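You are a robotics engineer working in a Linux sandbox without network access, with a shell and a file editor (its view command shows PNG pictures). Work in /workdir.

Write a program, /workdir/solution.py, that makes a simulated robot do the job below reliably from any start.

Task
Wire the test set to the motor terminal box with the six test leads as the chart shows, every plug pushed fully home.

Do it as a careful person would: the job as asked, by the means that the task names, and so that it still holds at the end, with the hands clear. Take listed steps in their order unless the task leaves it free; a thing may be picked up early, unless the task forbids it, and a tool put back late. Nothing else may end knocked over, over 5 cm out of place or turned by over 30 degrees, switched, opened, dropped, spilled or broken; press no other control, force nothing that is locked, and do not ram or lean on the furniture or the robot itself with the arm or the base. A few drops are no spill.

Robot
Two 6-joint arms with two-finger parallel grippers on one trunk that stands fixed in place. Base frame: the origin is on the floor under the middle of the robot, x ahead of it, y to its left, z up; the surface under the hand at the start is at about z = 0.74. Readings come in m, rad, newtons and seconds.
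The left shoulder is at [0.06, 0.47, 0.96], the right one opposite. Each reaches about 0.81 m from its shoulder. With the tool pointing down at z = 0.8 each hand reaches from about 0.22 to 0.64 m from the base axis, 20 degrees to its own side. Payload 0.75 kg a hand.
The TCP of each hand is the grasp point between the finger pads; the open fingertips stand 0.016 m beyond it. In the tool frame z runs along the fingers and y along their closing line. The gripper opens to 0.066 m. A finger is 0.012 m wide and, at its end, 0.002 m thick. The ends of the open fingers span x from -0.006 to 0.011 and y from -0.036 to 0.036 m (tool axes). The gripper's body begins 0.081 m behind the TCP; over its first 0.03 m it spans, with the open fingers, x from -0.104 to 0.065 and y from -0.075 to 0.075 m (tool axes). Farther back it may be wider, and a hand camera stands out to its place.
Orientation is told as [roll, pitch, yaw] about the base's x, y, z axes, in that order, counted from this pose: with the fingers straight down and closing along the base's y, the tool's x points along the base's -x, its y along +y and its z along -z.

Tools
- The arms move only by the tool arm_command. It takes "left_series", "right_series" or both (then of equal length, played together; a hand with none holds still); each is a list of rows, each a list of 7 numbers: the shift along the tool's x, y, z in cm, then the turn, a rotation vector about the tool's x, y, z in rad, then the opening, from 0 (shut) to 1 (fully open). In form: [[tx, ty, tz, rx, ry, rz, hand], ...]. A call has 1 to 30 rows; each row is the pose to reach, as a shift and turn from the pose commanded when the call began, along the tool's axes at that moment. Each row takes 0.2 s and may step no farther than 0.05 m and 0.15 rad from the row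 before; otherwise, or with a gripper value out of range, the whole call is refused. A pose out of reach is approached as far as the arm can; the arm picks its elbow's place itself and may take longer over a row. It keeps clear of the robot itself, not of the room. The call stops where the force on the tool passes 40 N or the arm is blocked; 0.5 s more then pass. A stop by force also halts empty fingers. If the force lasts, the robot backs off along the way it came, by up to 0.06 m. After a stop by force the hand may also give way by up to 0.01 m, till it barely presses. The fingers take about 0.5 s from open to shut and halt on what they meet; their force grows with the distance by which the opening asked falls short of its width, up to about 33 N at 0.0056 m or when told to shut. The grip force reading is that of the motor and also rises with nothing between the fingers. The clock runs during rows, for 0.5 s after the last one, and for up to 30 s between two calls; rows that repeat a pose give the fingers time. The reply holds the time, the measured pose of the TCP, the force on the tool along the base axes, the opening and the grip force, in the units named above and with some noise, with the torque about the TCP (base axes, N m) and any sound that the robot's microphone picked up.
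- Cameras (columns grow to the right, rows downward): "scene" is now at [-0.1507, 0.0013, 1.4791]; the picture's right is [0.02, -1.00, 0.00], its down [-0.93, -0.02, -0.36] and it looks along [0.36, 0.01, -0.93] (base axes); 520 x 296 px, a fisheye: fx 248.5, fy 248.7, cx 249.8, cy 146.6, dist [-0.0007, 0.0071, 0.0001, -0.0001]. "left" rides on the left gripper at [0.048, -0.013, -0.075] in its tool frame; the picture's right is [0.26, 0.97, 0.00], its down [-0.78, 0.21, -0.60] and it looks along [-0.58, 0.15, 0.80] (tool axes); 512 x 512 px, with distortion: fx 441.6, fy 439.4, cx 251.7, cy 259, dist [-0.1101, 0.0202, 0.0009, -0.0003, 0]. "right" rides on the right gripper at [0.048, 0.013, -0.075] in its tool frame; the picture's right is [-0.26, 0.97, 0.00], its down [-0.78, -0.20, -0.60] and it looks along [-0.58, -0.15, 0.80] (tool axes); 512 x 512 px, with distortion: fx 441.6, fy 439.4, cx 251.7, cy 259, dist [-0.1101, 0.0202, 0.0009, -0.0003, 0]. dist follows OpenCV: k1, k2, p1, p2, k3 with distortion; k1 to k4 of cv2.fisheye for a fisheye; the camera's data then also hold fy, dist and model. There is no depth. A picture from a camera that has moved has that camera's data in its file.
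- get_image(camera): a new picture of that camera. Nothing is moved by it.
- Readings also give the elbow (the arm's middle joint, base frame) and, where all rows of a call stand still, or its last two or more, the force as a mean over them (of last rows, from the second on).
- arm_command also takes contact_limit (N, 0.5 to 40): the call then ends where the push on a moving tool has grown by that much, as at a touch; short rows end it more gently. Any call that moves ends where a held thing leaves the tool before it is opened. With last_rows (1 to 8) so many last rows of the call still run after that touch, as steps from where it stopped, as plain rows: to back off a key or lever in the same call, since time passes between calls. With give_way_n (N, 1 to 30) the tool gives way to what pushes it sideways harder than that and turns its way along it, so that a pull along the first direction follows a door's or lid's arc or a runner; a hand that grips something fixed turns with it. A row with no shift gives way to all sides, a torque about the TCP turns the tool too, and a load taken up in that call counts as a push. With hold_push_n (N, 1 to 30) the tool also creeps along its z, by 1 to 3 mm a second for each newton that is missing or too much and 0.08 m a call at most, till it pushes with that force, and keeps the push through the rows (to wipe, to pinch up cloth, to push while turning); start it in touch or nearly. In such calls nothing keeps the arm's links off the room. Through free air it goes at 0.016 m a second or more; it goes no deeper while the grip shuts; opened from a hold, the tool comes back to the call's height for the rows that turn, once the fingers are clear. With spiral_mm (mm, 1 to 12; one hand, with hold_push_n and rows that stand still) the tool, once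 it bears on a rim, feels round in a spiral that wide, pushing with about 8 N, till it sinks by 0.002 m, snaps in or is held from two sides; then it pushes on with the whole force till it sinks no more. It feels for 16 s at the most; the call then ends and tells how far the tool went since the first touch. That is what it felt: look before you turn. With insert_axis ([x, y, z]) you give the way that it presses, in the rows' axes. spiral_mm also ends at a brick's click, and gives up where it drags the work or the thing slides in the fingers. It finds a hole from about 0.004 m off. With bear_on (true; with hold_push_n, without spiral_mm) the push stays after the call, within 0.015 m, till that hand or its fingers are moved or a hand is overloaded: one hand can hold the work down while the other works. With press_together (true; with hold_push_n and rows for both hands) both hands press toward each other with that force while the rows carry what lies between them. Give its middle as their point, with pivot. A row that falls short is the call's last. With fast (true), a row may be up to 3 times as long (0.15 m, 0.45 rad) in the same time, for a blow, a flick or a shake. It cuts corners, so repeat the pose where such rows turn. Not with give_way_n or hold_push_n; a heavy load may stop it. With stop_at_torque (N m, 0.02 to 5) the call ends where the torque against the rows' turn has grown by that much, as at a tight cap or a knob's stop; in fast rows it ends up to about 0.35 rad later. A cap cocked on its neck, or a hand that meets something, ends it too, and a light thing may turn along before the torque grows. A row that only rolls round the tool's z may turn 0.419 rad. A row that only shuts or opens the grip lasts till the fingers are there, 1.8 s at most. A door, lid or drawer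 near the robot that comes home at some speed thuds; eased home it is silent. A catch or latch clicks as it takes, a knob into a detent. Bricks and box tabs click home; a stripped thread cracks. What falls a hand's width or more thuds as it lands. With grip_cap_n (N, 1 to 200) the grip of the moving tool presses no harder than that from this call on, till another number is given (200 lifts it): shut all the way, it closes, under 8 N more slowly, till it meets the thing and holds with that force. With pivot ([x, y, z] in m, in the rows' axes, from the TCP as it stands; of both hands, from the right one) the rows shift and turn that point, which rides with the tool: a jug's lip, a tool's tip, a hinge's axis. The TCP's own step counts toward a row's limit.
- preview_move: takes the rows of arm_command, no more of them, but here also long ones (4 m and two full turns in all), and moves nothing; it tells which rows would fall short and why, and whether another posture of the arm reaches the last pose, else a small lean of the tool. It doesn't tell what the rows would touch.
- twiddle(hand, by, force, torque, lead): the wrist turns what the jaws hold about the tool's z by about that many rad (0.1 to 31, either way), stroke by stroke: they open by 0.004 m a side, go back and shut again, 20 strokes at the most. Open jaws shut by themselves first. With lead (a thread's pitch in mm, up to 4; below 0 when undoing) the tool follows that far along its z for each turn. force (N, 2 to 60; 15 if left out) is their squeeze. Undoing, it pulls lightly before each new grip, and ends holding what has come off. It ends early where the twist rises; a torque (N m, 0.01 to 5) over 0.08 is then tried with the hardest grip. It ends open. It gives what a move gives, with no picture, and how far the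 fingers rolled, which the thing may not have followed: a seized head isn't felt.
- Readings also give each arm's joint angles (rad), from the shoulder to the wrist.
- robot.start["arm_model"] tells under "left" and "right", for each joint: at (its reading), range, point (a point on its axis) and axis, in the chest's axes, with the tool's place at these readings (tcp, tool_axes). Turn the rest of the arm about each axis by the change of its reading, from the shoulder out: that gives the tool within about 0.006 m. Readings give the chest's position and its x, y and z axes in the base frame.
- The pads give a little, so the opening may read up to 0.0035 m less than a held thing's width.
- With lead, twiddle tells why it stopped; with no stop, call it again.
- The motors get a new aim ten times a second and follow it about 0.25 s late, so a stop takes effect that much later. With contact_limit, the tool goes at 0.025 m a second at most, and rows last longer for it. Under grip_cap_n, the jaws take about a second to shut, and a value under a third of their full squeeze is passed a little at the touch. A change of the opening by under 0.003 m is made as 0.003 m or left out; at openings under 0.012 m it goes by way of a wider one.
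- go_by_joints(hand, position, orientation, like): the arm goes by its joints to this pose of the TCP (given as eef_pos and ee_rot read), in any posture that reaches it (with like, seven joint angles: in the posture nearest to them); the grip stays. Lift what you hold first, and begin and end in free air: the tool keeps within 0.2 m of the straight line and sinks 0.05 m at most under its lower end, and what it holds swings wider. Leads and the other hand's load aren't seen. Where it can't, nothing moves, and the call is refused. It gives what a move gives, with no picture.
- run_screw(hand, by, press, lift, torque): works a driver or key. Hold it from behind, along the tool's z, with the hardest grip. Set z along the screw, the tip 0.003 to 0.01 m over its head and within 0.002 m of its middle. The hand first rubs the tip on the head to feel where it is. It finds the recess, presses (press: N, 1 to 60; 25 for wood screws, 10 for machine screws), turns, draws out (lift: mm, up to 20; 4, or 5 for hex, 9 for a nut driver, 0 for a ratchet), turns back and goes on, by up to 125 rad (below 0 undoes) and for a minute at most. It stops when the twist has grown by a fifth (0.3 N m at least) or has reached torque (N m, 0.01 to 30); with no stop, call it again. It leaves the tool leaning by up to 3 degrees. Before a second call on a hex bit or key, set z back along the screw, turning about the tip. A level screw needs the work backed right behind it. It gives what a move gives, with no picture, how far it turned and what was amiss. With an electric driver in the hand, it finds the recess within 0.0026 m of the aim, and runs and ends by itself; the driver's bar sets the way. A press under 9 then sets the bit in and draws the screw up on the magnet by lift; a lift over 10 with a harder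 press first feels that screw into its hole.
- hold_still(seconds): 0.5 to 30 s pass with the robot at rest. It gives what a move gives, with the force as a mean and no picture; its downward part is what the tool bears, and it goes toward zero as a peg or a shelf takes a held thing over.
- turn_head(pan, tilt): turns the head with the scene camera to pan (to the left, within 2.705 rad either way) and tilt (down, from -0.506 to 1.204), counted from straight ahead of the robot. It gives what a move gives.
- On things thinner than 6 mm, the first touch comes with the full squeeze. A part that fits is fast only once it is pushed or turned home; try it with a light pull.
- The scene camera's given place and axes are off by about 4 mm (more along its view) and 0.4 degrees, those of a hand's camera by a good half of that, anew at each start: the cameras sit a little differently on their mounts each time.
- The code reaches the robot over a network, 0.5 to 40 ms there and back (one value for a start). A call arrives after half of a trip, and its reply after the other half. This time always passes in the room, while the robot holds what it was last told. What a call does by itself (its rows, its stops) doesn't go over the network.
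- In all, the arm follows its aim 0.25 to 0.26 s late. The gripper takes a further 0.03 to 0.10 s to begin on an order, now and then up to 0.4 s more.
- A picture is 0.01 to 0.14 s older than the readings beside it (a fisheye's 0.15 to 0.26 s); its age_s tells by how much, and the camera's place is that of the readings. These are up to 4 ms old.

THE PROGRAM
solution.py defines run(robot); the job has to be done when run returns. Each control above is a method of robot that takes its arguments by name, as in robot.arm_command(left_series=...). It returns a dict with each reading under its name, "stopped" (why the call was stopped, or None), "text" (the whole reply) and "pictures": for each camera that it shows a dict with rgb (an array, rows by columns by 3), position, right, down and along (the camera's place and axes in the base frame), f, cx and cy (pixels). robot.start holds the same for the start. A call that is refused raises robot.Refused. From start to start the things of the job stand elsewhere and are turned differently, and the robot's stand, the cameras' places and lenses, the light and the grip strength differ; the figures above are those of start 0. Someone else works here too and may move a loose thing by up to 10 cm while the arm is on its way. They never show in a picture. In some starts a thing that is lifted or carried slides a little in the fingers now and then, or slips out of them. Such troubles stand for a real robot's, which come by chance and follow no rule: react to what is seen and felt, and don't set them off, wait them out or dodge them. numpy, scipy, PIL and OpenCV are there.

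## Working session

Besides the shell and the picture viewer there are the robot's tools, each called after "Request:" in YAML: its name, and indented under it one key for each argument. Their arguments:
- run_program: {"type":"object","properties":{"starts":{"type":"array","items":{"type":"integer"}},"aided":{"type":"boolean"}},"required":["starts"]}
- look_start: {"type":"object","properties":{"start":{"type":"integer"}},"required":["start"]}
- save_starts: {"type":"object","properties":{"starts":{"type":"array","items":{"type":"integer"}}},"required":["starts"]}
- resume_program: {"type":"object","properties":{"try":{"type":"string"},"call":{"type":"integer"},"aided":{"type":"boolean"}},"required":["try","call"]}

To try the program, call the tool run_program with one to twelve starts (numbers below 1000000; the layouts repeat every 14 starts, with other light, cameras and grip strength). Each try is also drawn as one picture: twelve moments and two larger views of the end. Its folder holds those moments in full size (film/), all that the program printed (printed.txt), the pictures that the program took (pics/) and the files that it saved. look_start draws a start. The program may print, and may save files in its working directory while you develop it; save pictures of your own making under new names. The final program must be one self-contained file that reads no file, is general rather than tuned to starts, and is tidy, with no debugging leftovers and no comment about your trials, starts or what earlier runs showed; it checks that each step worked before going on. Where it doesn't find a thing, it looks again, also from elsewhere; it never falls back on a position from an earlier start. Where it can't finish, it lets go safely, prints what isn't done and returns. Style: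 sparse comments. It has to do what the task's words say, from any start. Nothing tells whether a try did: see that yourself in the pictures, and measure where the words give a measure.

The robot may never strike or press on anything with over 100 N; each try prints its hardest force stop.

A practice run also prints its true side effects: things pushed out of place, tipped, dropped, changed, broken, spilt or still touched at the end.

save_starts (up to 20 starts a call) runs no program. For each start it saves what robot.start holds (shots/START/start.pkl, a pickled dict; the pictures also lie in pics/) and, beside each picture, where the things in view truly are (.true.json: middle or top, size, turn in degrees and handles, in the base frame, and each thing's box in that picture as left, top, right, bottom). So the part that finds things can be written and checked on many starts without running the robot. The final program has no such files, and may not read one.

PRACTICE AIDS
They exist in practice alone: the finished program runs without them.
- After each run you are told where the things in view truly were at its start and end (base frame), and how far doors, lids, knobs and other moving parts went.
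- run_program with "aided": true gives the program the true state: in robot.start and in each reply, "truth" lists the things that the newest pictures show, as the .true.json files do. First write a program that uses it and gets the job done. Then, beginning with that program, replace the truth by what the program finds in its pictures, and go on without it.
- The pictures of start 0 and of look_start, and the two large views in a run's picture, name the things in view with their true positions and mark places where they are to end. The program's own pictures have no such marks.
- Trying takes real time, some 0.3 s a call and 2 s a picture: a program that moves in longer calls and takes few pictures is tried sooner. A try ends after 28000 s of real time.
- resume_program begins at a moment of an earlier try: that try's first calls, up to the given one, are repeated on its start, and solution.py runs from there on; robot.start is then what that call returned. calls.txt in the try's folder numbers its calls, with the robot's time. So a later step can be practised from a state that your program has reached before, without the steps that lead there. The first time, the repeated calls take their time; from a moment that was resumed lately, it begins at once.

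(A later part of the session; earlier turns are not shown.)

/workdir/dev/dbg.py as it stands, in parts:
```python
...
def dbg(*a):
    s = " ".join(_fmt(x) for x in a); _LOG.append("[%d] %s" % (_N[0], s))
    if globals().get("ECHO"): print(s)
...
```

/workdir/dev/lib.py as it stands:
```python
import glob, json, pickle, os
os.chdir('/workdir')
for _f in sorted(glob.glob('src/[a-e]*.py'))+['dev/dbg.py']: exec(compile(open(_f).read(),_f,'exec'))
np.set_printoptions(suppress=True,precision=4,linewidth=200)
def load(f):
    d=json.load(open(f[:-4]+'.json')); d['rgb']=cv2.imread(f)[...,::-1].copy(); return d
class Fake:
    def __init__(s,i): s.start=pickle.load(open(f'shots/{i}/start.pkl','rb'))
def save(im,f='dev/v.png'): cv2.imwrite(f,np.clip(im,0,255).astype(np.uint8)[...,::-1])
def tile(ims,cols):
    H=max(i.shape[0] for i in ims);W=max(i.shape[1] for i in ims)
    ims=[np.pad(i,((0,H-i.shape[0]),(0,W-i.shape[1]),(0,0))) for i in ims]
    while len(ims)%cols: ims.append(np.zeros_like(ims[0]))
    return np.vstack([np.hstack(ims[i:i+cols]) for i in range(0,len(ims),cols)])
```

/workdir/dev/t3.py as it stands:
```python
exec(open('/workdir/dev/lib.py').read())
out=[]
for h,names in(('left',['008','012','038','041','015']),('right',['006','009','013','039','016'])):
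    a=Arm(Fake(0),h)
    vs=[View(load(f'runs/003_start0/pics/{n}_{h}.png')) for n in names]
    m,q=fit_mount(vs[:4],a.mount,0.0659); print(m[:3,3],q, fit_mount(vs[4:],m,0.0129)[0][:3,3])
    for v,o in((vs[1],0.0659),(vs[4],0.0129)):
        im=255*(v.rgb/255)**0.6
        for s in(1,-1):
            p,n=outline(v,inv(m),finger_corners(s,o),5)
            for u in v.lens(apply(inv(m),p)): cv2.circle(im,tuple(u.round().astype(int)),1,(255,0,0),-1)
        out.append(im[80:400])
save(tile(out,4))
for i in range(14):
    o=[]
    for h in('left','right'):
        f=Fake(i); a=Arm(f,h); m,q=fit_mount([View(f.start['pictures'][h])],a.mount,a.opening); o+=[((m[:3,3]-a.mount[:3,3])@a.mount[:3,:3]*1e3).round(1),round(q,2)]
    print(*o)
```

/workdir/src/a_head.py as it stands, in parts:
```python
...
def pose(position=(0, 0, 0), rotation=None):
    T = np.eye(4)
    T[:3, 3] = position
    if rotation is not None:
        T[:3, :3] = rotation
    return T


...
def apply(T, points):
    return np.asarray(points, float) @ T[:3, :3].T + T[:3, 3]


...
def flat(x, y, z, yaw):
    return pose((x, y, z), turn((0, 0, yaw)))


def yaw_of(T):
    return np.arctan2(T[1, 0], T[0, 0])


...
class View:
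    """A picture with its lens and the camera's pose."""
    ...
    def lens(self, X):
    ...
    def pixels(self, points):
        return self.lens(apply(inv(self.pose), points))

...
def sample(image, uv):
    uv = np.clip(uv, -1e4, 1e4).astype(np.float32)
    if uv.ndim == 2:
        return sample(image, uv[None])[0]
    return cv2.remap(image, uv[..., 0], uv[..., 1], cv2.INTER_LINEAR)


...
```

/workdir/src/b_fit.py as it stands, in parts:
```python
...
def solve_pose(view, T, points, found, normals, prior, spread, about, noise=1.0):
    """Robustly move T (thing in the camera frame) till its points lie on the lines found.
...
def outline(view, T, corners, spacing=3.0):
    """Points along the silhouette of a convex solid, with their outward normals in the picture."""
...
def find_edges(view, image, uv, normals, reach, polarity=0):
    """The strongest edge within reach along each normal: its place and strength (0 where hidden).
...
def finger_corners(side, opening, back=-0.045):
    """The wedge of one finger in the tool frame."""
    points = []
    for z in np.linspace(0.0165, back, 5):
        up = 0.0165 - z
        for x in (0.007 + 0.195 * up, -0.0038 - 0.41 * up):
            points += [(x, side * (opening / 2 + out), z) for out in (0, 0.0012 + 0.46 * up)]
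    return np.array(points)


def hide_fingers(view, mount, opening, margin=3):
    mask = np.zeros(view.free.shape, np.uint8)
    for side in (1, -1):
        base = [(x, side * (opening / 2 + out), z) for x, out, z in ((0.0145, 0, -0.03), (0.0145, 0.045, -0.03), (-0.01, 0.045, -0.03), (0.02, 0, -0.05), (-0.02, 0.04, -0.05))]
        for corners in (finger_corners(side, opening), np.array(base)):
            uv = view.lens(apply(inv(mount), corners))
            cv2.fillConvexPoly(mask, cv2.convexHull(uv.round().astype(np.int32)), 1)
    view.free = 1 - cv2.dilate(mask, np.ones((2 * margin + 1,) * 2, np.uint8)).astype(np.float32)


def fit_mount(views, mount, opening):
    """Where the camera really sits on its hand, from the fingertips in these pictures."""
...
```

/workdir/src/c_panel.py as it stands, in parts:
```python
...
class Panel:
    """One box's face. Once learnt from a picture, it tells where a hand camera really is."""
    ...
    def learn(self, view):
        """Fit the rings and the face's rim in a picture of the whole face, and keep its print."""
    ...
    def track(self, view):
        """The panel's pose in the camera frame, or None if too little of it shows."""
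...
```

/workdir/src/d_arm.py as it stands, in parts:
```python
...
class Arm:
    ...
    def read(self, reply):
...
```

View /workdir/dev/v.png

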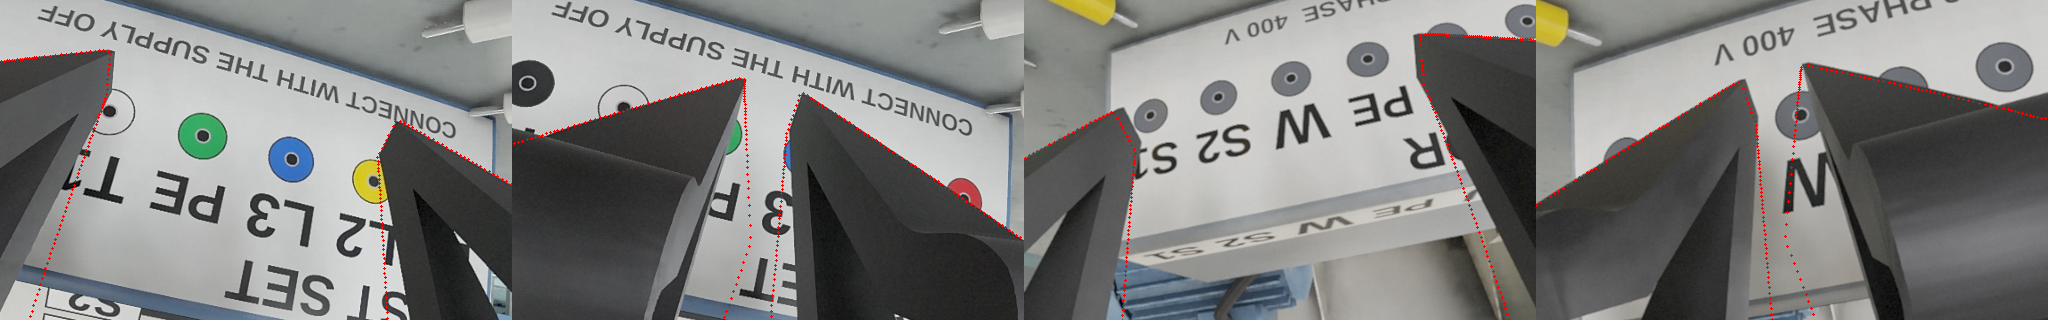

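```bash
cd /workdir; python3 - <<'E'
s=open('src/b_fit.py').read()
s=s.replace("for x in (0.007 + 0.195 * up, -0.0038 - 0.41 * up):","for x in (0.0069 + 0.195 * up, -0.0036 - 0.39 * up):")
s=s.replace("for out in (0, 0.0012 + 0.46 * up)]","for out in (0.115 * up, 0.0012 + 0.46 * up)]")
s=s.replace("((0.0145, 0, -0.03), (0.0145, 0.045, -0.03), (-0.01, 0.045, -0.03), (0.02, 0, -0.05), (-0.02, 0.04, -0.05))","((0.0145, 0.006, -0.03), (0.0145, 0.045, -0.03), (-0.01, 0.045, -0.03), (0.02, 0.008, -0.05), (-0.02, 0.04, -0.05))")
open('src/b_fit.py','w').write(s)
E
python3 dev/t3.py
```

```text
[ 0.0466 -0.0131 -0.0746] 0.8046875 [ 0.0461 -0.0127 -0.0728]
[ 0.0424  0.0128 -0.0729] 0.9261992619926199 [ 0.0427  0.0127 -0.0736]
[-0.9  0.   0.7] 0.81 [1.4 2.9 5.5] 0.93
[ 0.2 -2.2 -4.8] 1.0 [ 1.1  0.7 -0.7] 1.0
[0.5 2.2 3.4] 0.9 [ 1.3 -2.5  2.2] 1.0
[-0.2  1.9  5.2] 0.99 [-2.  -1.1  1.6] 0.81
[-1.5  0.5  2.4] 0.9 [-1.3  2.6  5.4] 0.84
[-1.4 -0.1  1.2] 0.99 [-1.  -0.4  5.6] 1.0
[-1.8  0.7  2.5] 0.94 [1.5 1.  3.7] 0.8
[-1.7  1.8  2.4] 0.97 [-0.2  2.1  6.3] 1.0
[1.6 2.1 1.3] 0.91 [ 2.1 -0.2  5.9] 1.0
[-1.8 -0.8  1.4] 0.97 [-0.5 -0.2 -3.1] 1.0
[0.1 0.8 2.9] 0.94 [1.5 0.5 0.7] 0.99
[-0.1 -0.6  4. ] 0.99 [ 0.1 -0.4  5.9] 1.0
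[-3.7 -3.4  6.4] 0.73 [-1.7  2.7  3.1] 0.97
[-0.9  2.  -5.7] 1.0 [1.2 0.2 1.4] 0.93
```

View /workdir/dev/v.png

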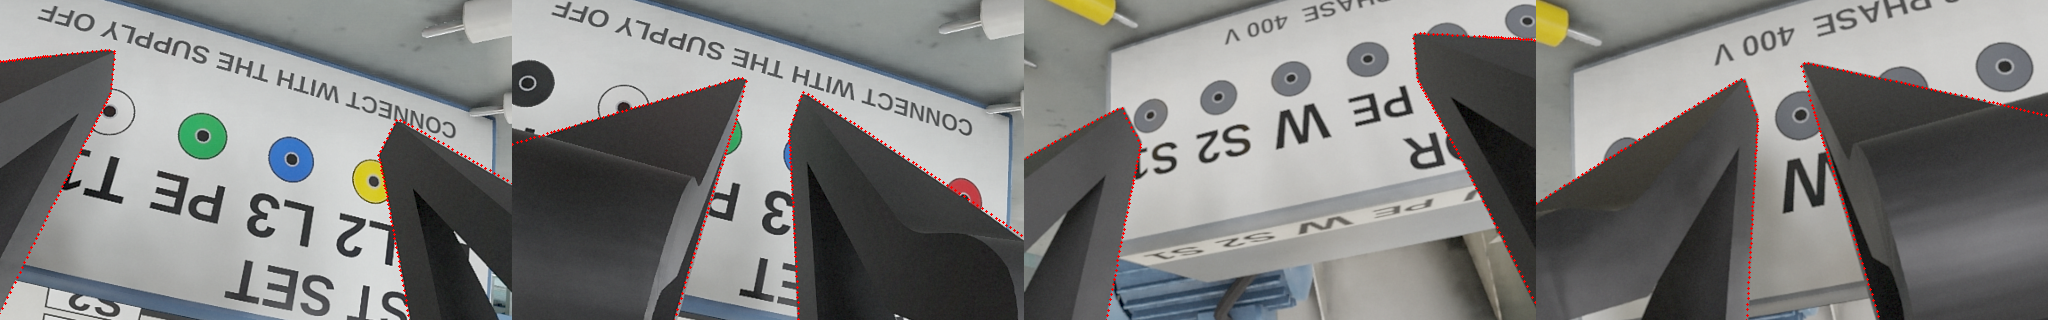

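```bash
cd /workdir; cat > dev/t4.py <<'E'
exec(open('/workdir/dev/lib.py').read())
S={}; crops=[]
for i in range(14):
    for h in('left','right'):
        f=Fake(i); v=View(f.start['pictures'][h]); a=Arm(f,h); hide_fingers(v,a.mount,0.066,12)
        bg=np.median(v.rgb[:200][v.free[:200]>0],0)
        for t in json.load(open(f'shots/{i}/pics/000_{h}.true.json'))['things']:
            if 'plug' in t['name'] and 'box' in t:
                b=t['box']; u=np.array([b[0]+b[2],b[1]+b[3]])/2; x,y=u.round().astype(int)
                if min(x,y)<30 or max(x,y)>480 or not v.free[y,x]: continue
                c=np.median(v.rgb[y-3:y+4,x-2:x+3].reshape(-1,3),0); S.setdefault(t['name'],[]).append(np.log((c+10)/(bg+10)))
                if 'white' in t['name']: crops.append(cv2.resize(v.rgb[y-30:y+30,x-30:x+30],None,fx=2,fy=2))
for k,s in S.items():
    s=np.array(s); m=s.mean(1); ch=s-m[:,None]; print(k,len(s),'L',np.percentile(m,[0,10,50,90,100]).round(2),'chroma',np.median(ch,0).round(2),'sat',np.percentile(np.linalg.norm(ch,axis=1),[0,10,50,100]).round(2))
save(tile(crops,12))
E
python3 dev/t4.py
```

```text
white plug 29 L [0.24 0.34 0.42 0.5  0.55] chroma [ 0.   -0.02  0.01] sat [0.01 0.02 0.02 0.04]
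red plug 15 L [-0.73 -0.61 -0.52 -0.37 -0.3 ] chroma [ 0.8  -0.42 -0.36] sat [0.78 0.89 0.98 1.09]
black plug 27 L [-1.03 -1.   -0.96 -0.91 -0.85] chroma [ 0.02 -0.02  0.  ] sat [0.01 0.02 0.03 0.07]
yellow plug 27 L [-0.27 -0.26 -0.21 -0.16 -0.05] chroma [ 0.61  0.48 -1.09] sat [1.21 1.28 1.33 1.53]
green plug 1 L [-0.71 -0.71 -0.71 -0.71 -0.71] chroma [-0.64  0.67 -0.03] sat [0.92 0.92 0.92 0.92]
blue plug 17 L [-0.25 -0.23 -0.07  0.03  0.04] chroma [-0.39 -0.08  0.49] sat [0.43 0.45 0.64 0.76]
```

View /workdir/dev/v.png

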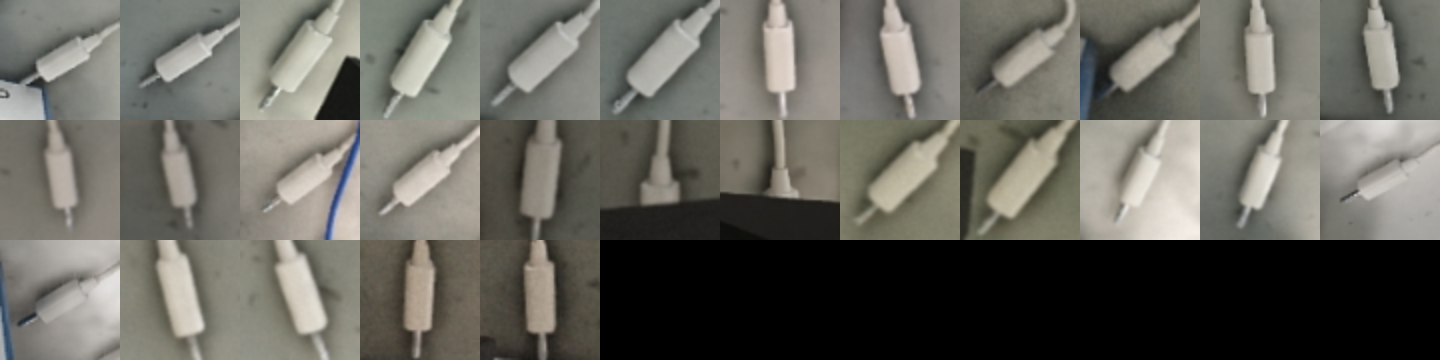

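```bash
cd /workdir; cat > src/e_plug.py <<'E'
# ---------------------------------------------------------------- plugs

HUES = {"red": (0.82, -0.43, -0.38), "yellow": (0.46, 0.36, -0.82), "green": (-0.69, 0.72, -0.03), "blue": (-0.63, -0.13, 0.77)}
COLOURS = [*HUES, "white", "black"]
LYING = TABLE + BODY_RADIUS


def lathe(*rings, square=0.0):
    """Corners of a solid along x; each ring is (x, radius), and `square` flattens its four sides."""
    angle = (np.arange(16) + 0.5) * np.pi / 8
    round_part = np.c_[np.cos(angle), np.sin(angle)]
    return np.vstack([np.c_[np.full(16, x), (r - square) * round_part / np.cos(np.pi / 16) + square * np.sign(round_part)] for x, r in rings])


BODY = lathe((-BODY_HALF, 0.0058), (0.0008 - BODY_HALF, BODY_RADIUS), (BODY_HALF - 0.0008, BODY_RADIUS), (BODY_HALF, 0.0058), square=0.003)
PIN = lathe((BODY_HALF, PIN_RADIUS), (PIN_END - 0.0015, PIN_RADIUS), (PIN_END, 0.001))
BOOT = lathe((-BODY_HALF, 0.0042), (BOOT_END, 0.003))


def tones(view):
    """The picture in log colours, with the bench's colour as zero."""
    if not hasattr(view, "tones"):
        image = np.log(view.rgb + 10)
        uv = np.mgrid[8:image.shape[1]:16, 8:image.shape[0]:16].reshape(2, -1).T
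        rays = view.rays(uv) @ view.pose[:3, :3].T
        hits = view.pose[:3, 3] + rays * (TABLE - view.pose[2, 3]) / np.minimum(rays[:, 2:], -1e-3)
        free = sample(view.free, uv) > 0.5
        bench = free & (hits[:, 0] > 0.25) & (hits[:, 0] < 0.52)
        view.tones = image - np.median(sample(image, uv)[bench if bench.sum() > 40 else free], 0)
    return view.tones


def colour_of(tone):
    chroma = tone - tone.mean()
    strength = np.linalg.norm(chroma)
    if strength > 0.25:
        name = max(HUES, key=lambda hue: chroma @ HUES[hue])
        return name if chroma @ HUES[name] > 0.9 * strength else None
    if strength < 0.13 and not -0.5 < tone.mean() < 0.05:
        return "white" if tone.mean() > 0 else "black"
    return None


def likeness(view, colour):
    """A picture in which this colour is bright."""
    image = tones(view)
    if colour in HUES:
        return (image - image.mean(2, keepdims=True)) @ np.float32(HUES[colour]) * 100
    return np.exp(image.mean(2)) * (200 if colour == "white" else -150)


def plug_outline(view, T):
    """Silhouette points of a plug, their normals, and their part: 0 body, 1 pin, 2 boot."""
    solids = (BODY, PIN, BOOT)
    hulls = [cv2.convexHull(view.lens(apply(T, solid)).astype(np.float32)) for solid in solids]
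    size = 0.001 * view.K[0, 0] / T[2, 3]
    kept = []
    for k, solid in enumerate(solids):
        points, normals = outline(view, T, solid, max(1.0, 0.6 * size))
        keep = np.array([all(cv2.pointPolygonTest(hull, tuple(uv), True) < -0.6 * size for j, hull in enumerate(hulls) if j != k)
                         for uv in view.lens(apply(T, points))])
        if solid is BOOT:
            keep &= points[:, 0] > BOOT_END + 0.001
        kept.append((points[keep], normals[keep], np.full(keep.sum(), k)))
    return [np.concatenate(column) for column in zip(*kept)]


def fit_plug(view, colour, prior, spread, reaches=(0.004, 0.002, 0.001), start=None):
    """Fit a plug's pose in the camera frame; also tells the share of each part's outline that was found."""
    T, image = prior if start is None else start, likeness(view, colour)
    if T[2, 3] < 0.04:
        return T, np.zeros(3), np.zeros(3)
    size = view.K[0, 0] / T[2, 3]
    for reach in reaches:
        points, normals, part = plug_outline(view, T)
        uv, reach = view.lens(apply(T, points)), max(1.5, reach * size)
        found, strength = find_edges(view, image, uv, normals, reach, 1)
        pin = part == 1
        if pin.any():
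            found[pin], strength[pin] = find_edges(view, tones(view) * 100, uv[pin], normals[pin], min(reach, max(1.5, 0.002 * size)))
        keep = strength > 2.5
        if keep.sum() < 12:
            return T, np.zeros(3), np.zeros(3)
        T, miss = solve_pose(view, T, points[keep], found[keep], normals[keep], prior, spread, prior, max(0.6, 0.00035 * size))
    shown = np.bincount(part, sample(view.free, uv) > 0.99, 3)
    hits = np.bincount(part[keep][miss < max(0.8, 0.0005 * size)], minlength=3)
    return T, hits / np.maximum(shown, 4), shown / np.maximum(np.bincount(part, minlength=3), 1)


def bench_map(view, boxes, centre, size):
    """The bench seen from above at 1 mm a cell: tones, where they are valid, and each cell's place."""
    steps = np.arange(-size / 2, size / 2, 0.001)
    grid = np.stack(np.broadcast_arrays(centre[0] + steps[:, None], centre[1] + steps[None, :], LYING), -1)
    uv, eye = view.pixels(grid), view.pose[:3, 3]
    valid = (sample(view.free, uv) > 0.99) & (np.linalg.norm(grid - eye, axis=-1) < 3.2 * (eye[2] - LYING))
    valid &= (grid[..., 0] > 0.24) & (grid[..., 0] < 0.68) & ((grid - eye) @ view.pose[:3, 2] > 0.03)
    for box in boxes:
        foot = apply(inv(box), grid)
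        valid &= (foot[..., 0] < 0) | (np.abs(foot[..., 1]) > BOX_HALF)
        corners = np.array(list(itertools.product((0, BOX_DEPTH), (-BOX_HALF, BOX_HALF), (-SOCKET_HEIGHT, BOX_HEIGHT - SOCKET_HEIGHT))))
        start, end = apply(inv(box), eye), foot
        with np.errstate(divide="ignore", invalid="ignore"):
            near, far = (corners[0] - start) / (end - start), (corners[-1] - start) / (end - start)
        valid &= np.minimum(near, far).max(-1) > np.minimum(np.maximum(near, far).min(-1), 1)
    return sample(tones(view), uv), valid, grid


def find_plugs(view, boxes, centre, size, only=None):
    """Plugs lying on the bench in this picture, as (colour, pose, quality)."""
    image, valid, grid = bench_map(view, boxes, centre, size)
    n = len(image)
    best, best_yaw, best_tone = np.zeros((n, n), np.float32), np.zeros((n, n)), np.zeros((n, n, 3), np.float32)
    weight = valid.astype(np.float32)
    layers = np.dstack([image * weight[..., None], weight])
    squares = (image ** 2).sum(2) * weight
    x, y = np.mgrid[-18:19, -18:19]
    for yaw in rad(np.arange(-90, 90, 11.25)):
        ahead, aside = x * np.cos(yaw) + y * np.sin(yaw), y * np.cos(yaw) - x * np.sin(yaw)
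        bands = [((np.abs(ahead) < 13) & (np.abs(aside - at) < half)).astype(np.float32) for at, half in ((0, 4.8), (10.5, 2), (-10.5, 2))]
        sums = [cv2.filter2D(layers, -1, band / band.sum()) for band in bands]
        core, left, right = (s[..., :3] / (s[..., 3:] + 1e-3) for s in sums)
        scatter = np.sqrt(np.maximum(cv2.filter2D(squares, -1, bands[0] / bands[0].sum()) / (sums[0][..., 3] + 1e-3) - (core ** 2).sum(2), 0))
        contrast = np.minimum(np.linalg.norm(core - left, axis=2), np.linalg.norm(core - right, axis=2))
        score = contrast / (scatter + 0.08) * (sums[0][..., 3] > 0.9) * (np.minimum(sums[1][..., 3], sums[2][..., 3]) > 0.3)
        better = score > best
        best[better], best_yaw[better], best_tone[better] = score[better], yaw, core[better]
    plugs = []
    tops = np.argwhere((best == cv2.dilate(best, np.ones((15, 15), np.uint8))) & (best > 1.0))
    for r, c in sorted(tops.tolist(), key=lambda top: -best[top[0], top[1]])[:16]:
        colour = colour_of(best_tone[r, c])
        if colour is None or colour != (only or colour) or any(np.linalg.norm(T[:2, 3] - grid[r, c, :2]) < 0.011 for _, T, _ in plugs):
            continue
        fits = []
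        for yaw in best_yaw[r, c] + np.array([0, np.pi]):
            prior = inv(view.pose) @ flat(*grid[r, c], yaw)
            T, hits, shown = fit_plug(view, colour, prior, np.array([0.008, 0.004, 0.002, 0.01, 0.02, 0.2]), (0.006, 0.003, 0.0015, 0.001))
            fits.append((hits @ (0.5, 0.25, 0.25), hits, shown, view.pose @ T))
        fits.sort(key=lambda fit: -fit[0])
        quality, hits, shown, T = fits[0]
        dbg("cand", colour, T[:3, 3], np.degrees(yaw_of(T)), best[r, c], hits, shown, fits[1][0])
        if hits[0] > 0.55 and shown[0] > 0.6 and quality > 0.55 and all(np.linalg.norm(T[:2, 3] - other[:2, 3]) > 0.011 for _, other, _ in plugs):
            plugs.append((colour, T, quality))
    return plugs


E
cat >> dev/lib.py <<'E'
def draw(v,T,im=None,col=(255,0,255),sc=1):
    im=v.rgb.copy() if im is None else im
    p,n,k=plug_outline(v,T)
    for u in (v.lens(apply(T,p))+0.5)*sc-0.5:
        x,y=u.round().astype(int)
        if 0<=x<im.shape[1] and 0<=y<im.shape[0]: im[y,x]=col
    return im
def crop(v,T,half=60,sc=3,col=(255,0,255)):
    im=cv2.resize(v.rgb,None,fx=sc,fy=sc,interpolation=cv2.INTER_CUBIC); draw(v,T,im,col,sc)
    x,y=(v.lens(T[:3,3])*sc).astype(int); h=half*sc
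    return np.pad(im,((h,h),(h,h),(0,0)))[y:y+2*h,x:x+2*h][::-1,::-1]
E
cat > dev/t5.py <<'E'
exec(open('/workdir/dev/lib.py').read()); ECHO=False
import time
B=[flat(0.534,0.137,0.795,0),flat(0.534,-0.133,0.795,0)]; out=[]
for h,b,names in(('left',B[0],['000','008','012','038','041']),('right',B[1],['000','006','009','013','039','042'])):
    a=Arm(Fake(0),h)
    vs=[View(load(f'runs/003_start0/pics/{n}_{h}.png')) for n in names]
    m,q=fit_mount(vs,a.mount,0.0659)
    P=Panel(b); hide_fingers(vs[0],m,0.0659); P.learn(vs[0])
    for v,n in zip(vs,names):
        hide_fingers(v,m,0.0659); v.pose=b@inv(P.track(v)); t=time.time(); ECHO=True
        F=find_plugs(v,B,v.pose[:2,3]+[0.17,0],0.44); print(h,n,len(F),time.time()-t); ECHO=False
        if n in('038','039','041'): out+=[crop(v,inv(v.pose)@T,55,3) for c,T,q in F]
save(tile(out[:12],6))
E
python3 dev/t5.py
```

```text
cand white [0.4685 0.2084 0.7436] -36.46 5.928 [1.  1.  0.9] [1. 1. 1.] 0.586
cand white [0.5099 0.2629 0.7436] -36.84 5.645 [0.9531 0.9091 0.9375] [1. 1. 1.] 0.5833
cand red [0.4658 0.0302 0.7452] -21.13 5.067 [1.  1.  0.7] [1. 1. 1.] 0.6179
cand red [0.4924 0.0934 0.743 ] -20.37 4.665 [1.  1.  0.8] [1. 1. 1.] 0.7063
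cand black [ 0.3594 -0.0816  0.7442] 179.7 2.287 [0.284  0.9062 0.4737] [1. 1. 1.] 0.3416
cand black [ 0.3823 -0.0834  0.7447] -7.841 2.139 [0.4474 0.5556 0.7222] [1.  0.4 1. ] 0.4134
cand red [0.2874 0.0979 0.7459] -56.42 1.495 [0.3494 0.4848 0.3333] [1. 1. 1.] 0.2527
cand black [ 0.3736 -0.0125  0.7446] 177.5 1.441 [0.3091 0.5862 0.    ] [0.7 1.  0. ] 0.2956
cand white [0.5477 0.2821 0.7461] -147.9 1.432 [0.2143 0.25   0.2857] [1. 1. 1.] 0.204
cand red [0.2872 0.1434 0.7454] -117 1.408 [0.3412 0.3714 0.3333] [1. 1. 1.] 0.308
cand red [0.2894 0.1503 0.7461] -133.5 1.403 [0.253  0.6286 0.3636] [1. 1. 1.] 0.2897
left 000 4 2.084942579269409
cand red [0.4978 0.0924 0.7373] -21.56 5.288 [1. 1. 0.] [0.7 1.  0. ] 0.5769
cand white [0.4711 0.2108 0.7407] -37.1 3.662 [1.  0.6 0.7] [1.  1.  0.9] 0.6049
cand white [0.5131 0.2666 0.7411] -38.18 3.147 [1.  0.9 0. ] [0.9 1.  0. ] 0.5078
cand black [0.5319 0.2393 0.7442] -51.63 1.966 [0.4444 0.2745 0.4634] [1. 1. 1.] 0.3014
cand black [0.5264 0.0077 0.7512] 92.11 1.937 [0.1842 0.8043 0.    ] [0.9 1.  0. ] 0.2141
cand black [0.5333 0.173  0.7433] -90.5 1.349 [0.1667 0.8462 0.2812] [1. 1. 1.] 0.2376
cand black [0.526  0.208  0.7493] -86.84 1.349 [0.0611 0.84   0.7333] [1. 1. 1.] 0.3905
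cand white [0.4827 0.2318 0.7476] 17.24 1.321 [0.3419 0.3478 0.3182] [1. 1. 1.] 0.3134
left 008 3 2.2285268306732178
cand red [0.4956 0.0926 0.7409] -21.68 6.149 [1.  0.8 0. ] [0.8 1.  0. ] 0.5625
cand black [0.5362 0.2422 0.7371] 101.6 2.098 [0.2782 0.1818 0.6562] [1.  0.3 1. ] 0.2599
cand white [0.4477 0.1761 0.7458] 87.24 1.976 [0.6852 0.     0.    ] [0.4463 0.     0.1379] 0.3115
cand white [0.476  0.2092 0.7513] -117.2 1.577 [0.48   0.0938 0.    ] [0.7 1.  0. ] 0.2228
left 012 1 1.8795819282531738
cand red [0.4961 0.0921 0.7382] -20.9 5.445 [1.  0.6 1. ] [1. 1. 1.] 0.6626
cand white [0.4713 0.21   0.7397] -36.61 4.687 [0.985  0.7273 0.9737] [1.  0.5 1. ] 0.5634
cand black [0.5339 0.0008 0.7417] -87.21 1.971 [0.1875 0.9286 0.36  ] [1.  0.4 1. ] 0.3211
cand red [0.4499 0.0357 0.7439] -20.26 1.622 [0.2716 0.3    0.5   ] [0.7 1.  1. ] 0.3343
cand red [0.4716 0.0252 0.738 ] -20.82 1.57 [0.9726 0.7586 0.7826] [0.6 1.  1. ] 0.3718
cand red [0.3746 0.0556 0.7459] 175.8 1.387 [0.2381 0.     0.4138] [0.5 0.  1. ] 0.1889
cand red [0.4399 0.1176 0.7437] -26.11 1.318 [0.4646 0.4722 0.    ] [1. 1. 1.] 0.2446
cand white [0.4587 0.2304 0.7456] -177.9 1.302 [0.216 0.4   0.2  ] [1. 1. 1.] 0.1405
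cand white [0.4065 0.2149 0.7463] 88.44 1.26 [0.0891 0.     0.0645] [0.8 0.  1. ] 0.05417
left 038 3 2.3160202503204346
cand white [0.5123 0.2619 0.742 ] -37.07 8.594 [1.  0.9 0.9] [1. 1. 1.] 0.6013
cand white [0.4694 0.2067 0.7429] -37.35 8.532 [1.  0.8 1. ] [1.  1.  0.3] 0.4713
cand red [0.4928 0.0907 0.743 ] -21.35 5.549 [0.9569 0.1538 0.8333] [1.  0.6 1. ] 0.5942
cand red [0.4617 0.1057 0.7443] -22.94 1.873 [0.1176 0.5833 0.4545] [1. 1. 1.] 0.2822
cand black [0.542  0.2347 0.7377] -58.7 1.406 [0.4031 0.3056 0.1818] [1. 1. 1.] 0.2623
left 041 3 1.967698097229004
cand yellow [ 0.4608 -0.1803  0.7444] 24.94 4.035 [0.8 1.  0.9] [1. 1. 1.] 0.5021
cand yellow [ 0.4904 -0.2423  0.7439] 24.66 3.884 [0.7 0.9 1. ] [1. 1. 1.] 0.5323
cand black [ 0.4217 -0.0213  0.7465] -4.876 3.833 [0.6962 0.4583 0.7778] [1. 1. 1.] 0.4248
cand black [ 0.4166 -0.0919  0.7439] 171 3.631 [0.3333 0.7857 0.9286] [1. 1. 1.] 0.5269
cand black [0.5538 0.0063 0.749 ] 149.8 1.883 [0.4058 0.3913 0.1538] [1. 1. 1.] 0.295
cand black [ 0.3879 -0.0864  0.7479] 173.8 1.709 [0.5238 0.9032 0.4706] [1. 1. 1.] 0.4911
cand black [ 0.3976 -0.0206  0.745 ] 179.9 1.654 [0.4096 0.6129 0.5   ] [1. 1. 1.] 0.4137
cand black [ 0.3696 -0.0832  0.7477] -2.462 1.611 [0.7674 0.5862 0.5455] [1. 1. 1.] 0.4549
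cand white [ 0.2861 -0.2429  0.7474] -134.6 1.597 [0.383 0.    0.24 ] [1. 1. 1.] 0.1891
cand black [0.5578 0.0063 0.7495] -22.24 1.541 [0.2647 0.45   0.5714] [1. 1. 1.] 0.3697
right 000 4 2.3189680576324463
cand yellow [ 0.4934 -0.242   0.7426] 24.84 3.472 [0.8939 0.6    0.8857] [1. 1. 1.] 0.4872
cand yellow [ 0.4605 -0.1799  0.7452] 24.26 3.219 [0.8 1.  0. ] [0.6 1.  0. ] 0.4905
cand green [ 0.5006 -0.3133  0.7372] 15.44 1.939 [1.  0.2 1. ] [0.9 1.  0.1] 0.6599
cand black [ 0.4972 -0.2899  0.7479] -166.9 1.404 [0.4154 0.5102 0.    ] [1. 1. 1.] 0.2776
cand green [ 0.4992 -0.3097  0.74  ] 25.74 1.401 [0.75   0.1957 0.8571] [1.  1.  0.2] 0.308
cand yellow [ 0.4214 -0.2636  0.7439] -172.2 1.156 [0.2558 0.     0.4286] [0.3 0.  1. ] 0.2047
right 006 2 2.047264814376831
cand yellow [ 0.4943 -0.2444  0.7409] 21.92 2.953 [0.9774 0.4865 0.9091] [1.  1.  0.9] 0.4885
right 009 1 1.6415009498596191
cand yellow [ 0.5151 -0.2441  0.7396] -13.5 1.305 [0.2 0.3 1. ] [0.8 1.  0.2] 0.1806
right 013 0 1.624263048171997
cand black [ 0.4212 -0.0235  0.7393] 173.7 4.543 [0.7944 0.6316 0.    ] [0.8 1.  0. ] 0.3798
cand yellow [ 0.4631 -0.1803  0.7414] 25.34 3.916 [0.9062 0.4324 0.9375] [1. 1. 1.] 0.53
cand black [ 0.4152 -0.0933  0.7509] 176.7 3.774 [0.6364 0.6364 0.4   ] [1. 1. 1.] 0.4491
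cand yellow [ 0.497  -0.2446  0.7383] 23.2 3.737 [0.4659 0.     0.8529] [0.7 0.  1. ] 0.3925
cand black [ 0.5347 -0.0081  0.7474] -100.6 1.655 [0.3776 0.6757 0.    ] [0.9 1.  0. ] 0.2326
cand white [ 0.4149 -0.0564  0.7481] 87.18 1.403 [0.1654 0.4359 0.1667] [1. 1. 1.] 0.1899
cand white [ 0.4397 -0.0774  0.7471] 179.5 1.191 [0.3077 0.4706 0.    ] [1. 1. 1.] 0.1504
cand yellow [ 0.381  -0.2059  0.7445] -177.1 1.103 [0.4    0.     0.3438] [0.3 0.  1. ] 0.2177
right 039 3 2.2065505981445312
cand yellow [ 0.4942 -0.2398  0.7417] 25.67 5.222 [0.8952 0.6667 0.9167] [1. 1. 1.] 0.6243
cand yellow [ 0.4649 -0.1761  0.7393] 26.29 3.026 [0.9633 0.5385 0.    ] [0.9 1.  0. ] 0.4684
cand green [ 0.4991 -0.3067  0.7416] 17.06 2.434 [0.9 0.5 1. ] [0.8 1.  0.3] 0.5842
cand white [ 0.455  -0.1655  0.7468] -134.5 2.12 [0.2474 0.     0.    ] [0.8 0.  1. ] 0.1188
cand black [ 0.5837 -0.2639  0.7463] 179.3 1.887 [0.4886 0.28   0.    ] [0.8 1.  0.5] 0.2558
cand white [ 0.4591 -0.13    0.7453] 99.3 1.853 [0.2778 0.     0.2414] [1. 1. 1.] 0.148
cand white [ 0.4451 -0.1189  0.7463] 163.7 1.39 [0.2    0.     0.1875] [0.8 0.  1. ] 0.09167
cand white [ 0.442  -0.1439  0.7459] -54.26 1.152 [0.4767 0.0385 0.    ] [0.6 1.  0.2] 0.2412
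right 042 3 2.224292755126953
```

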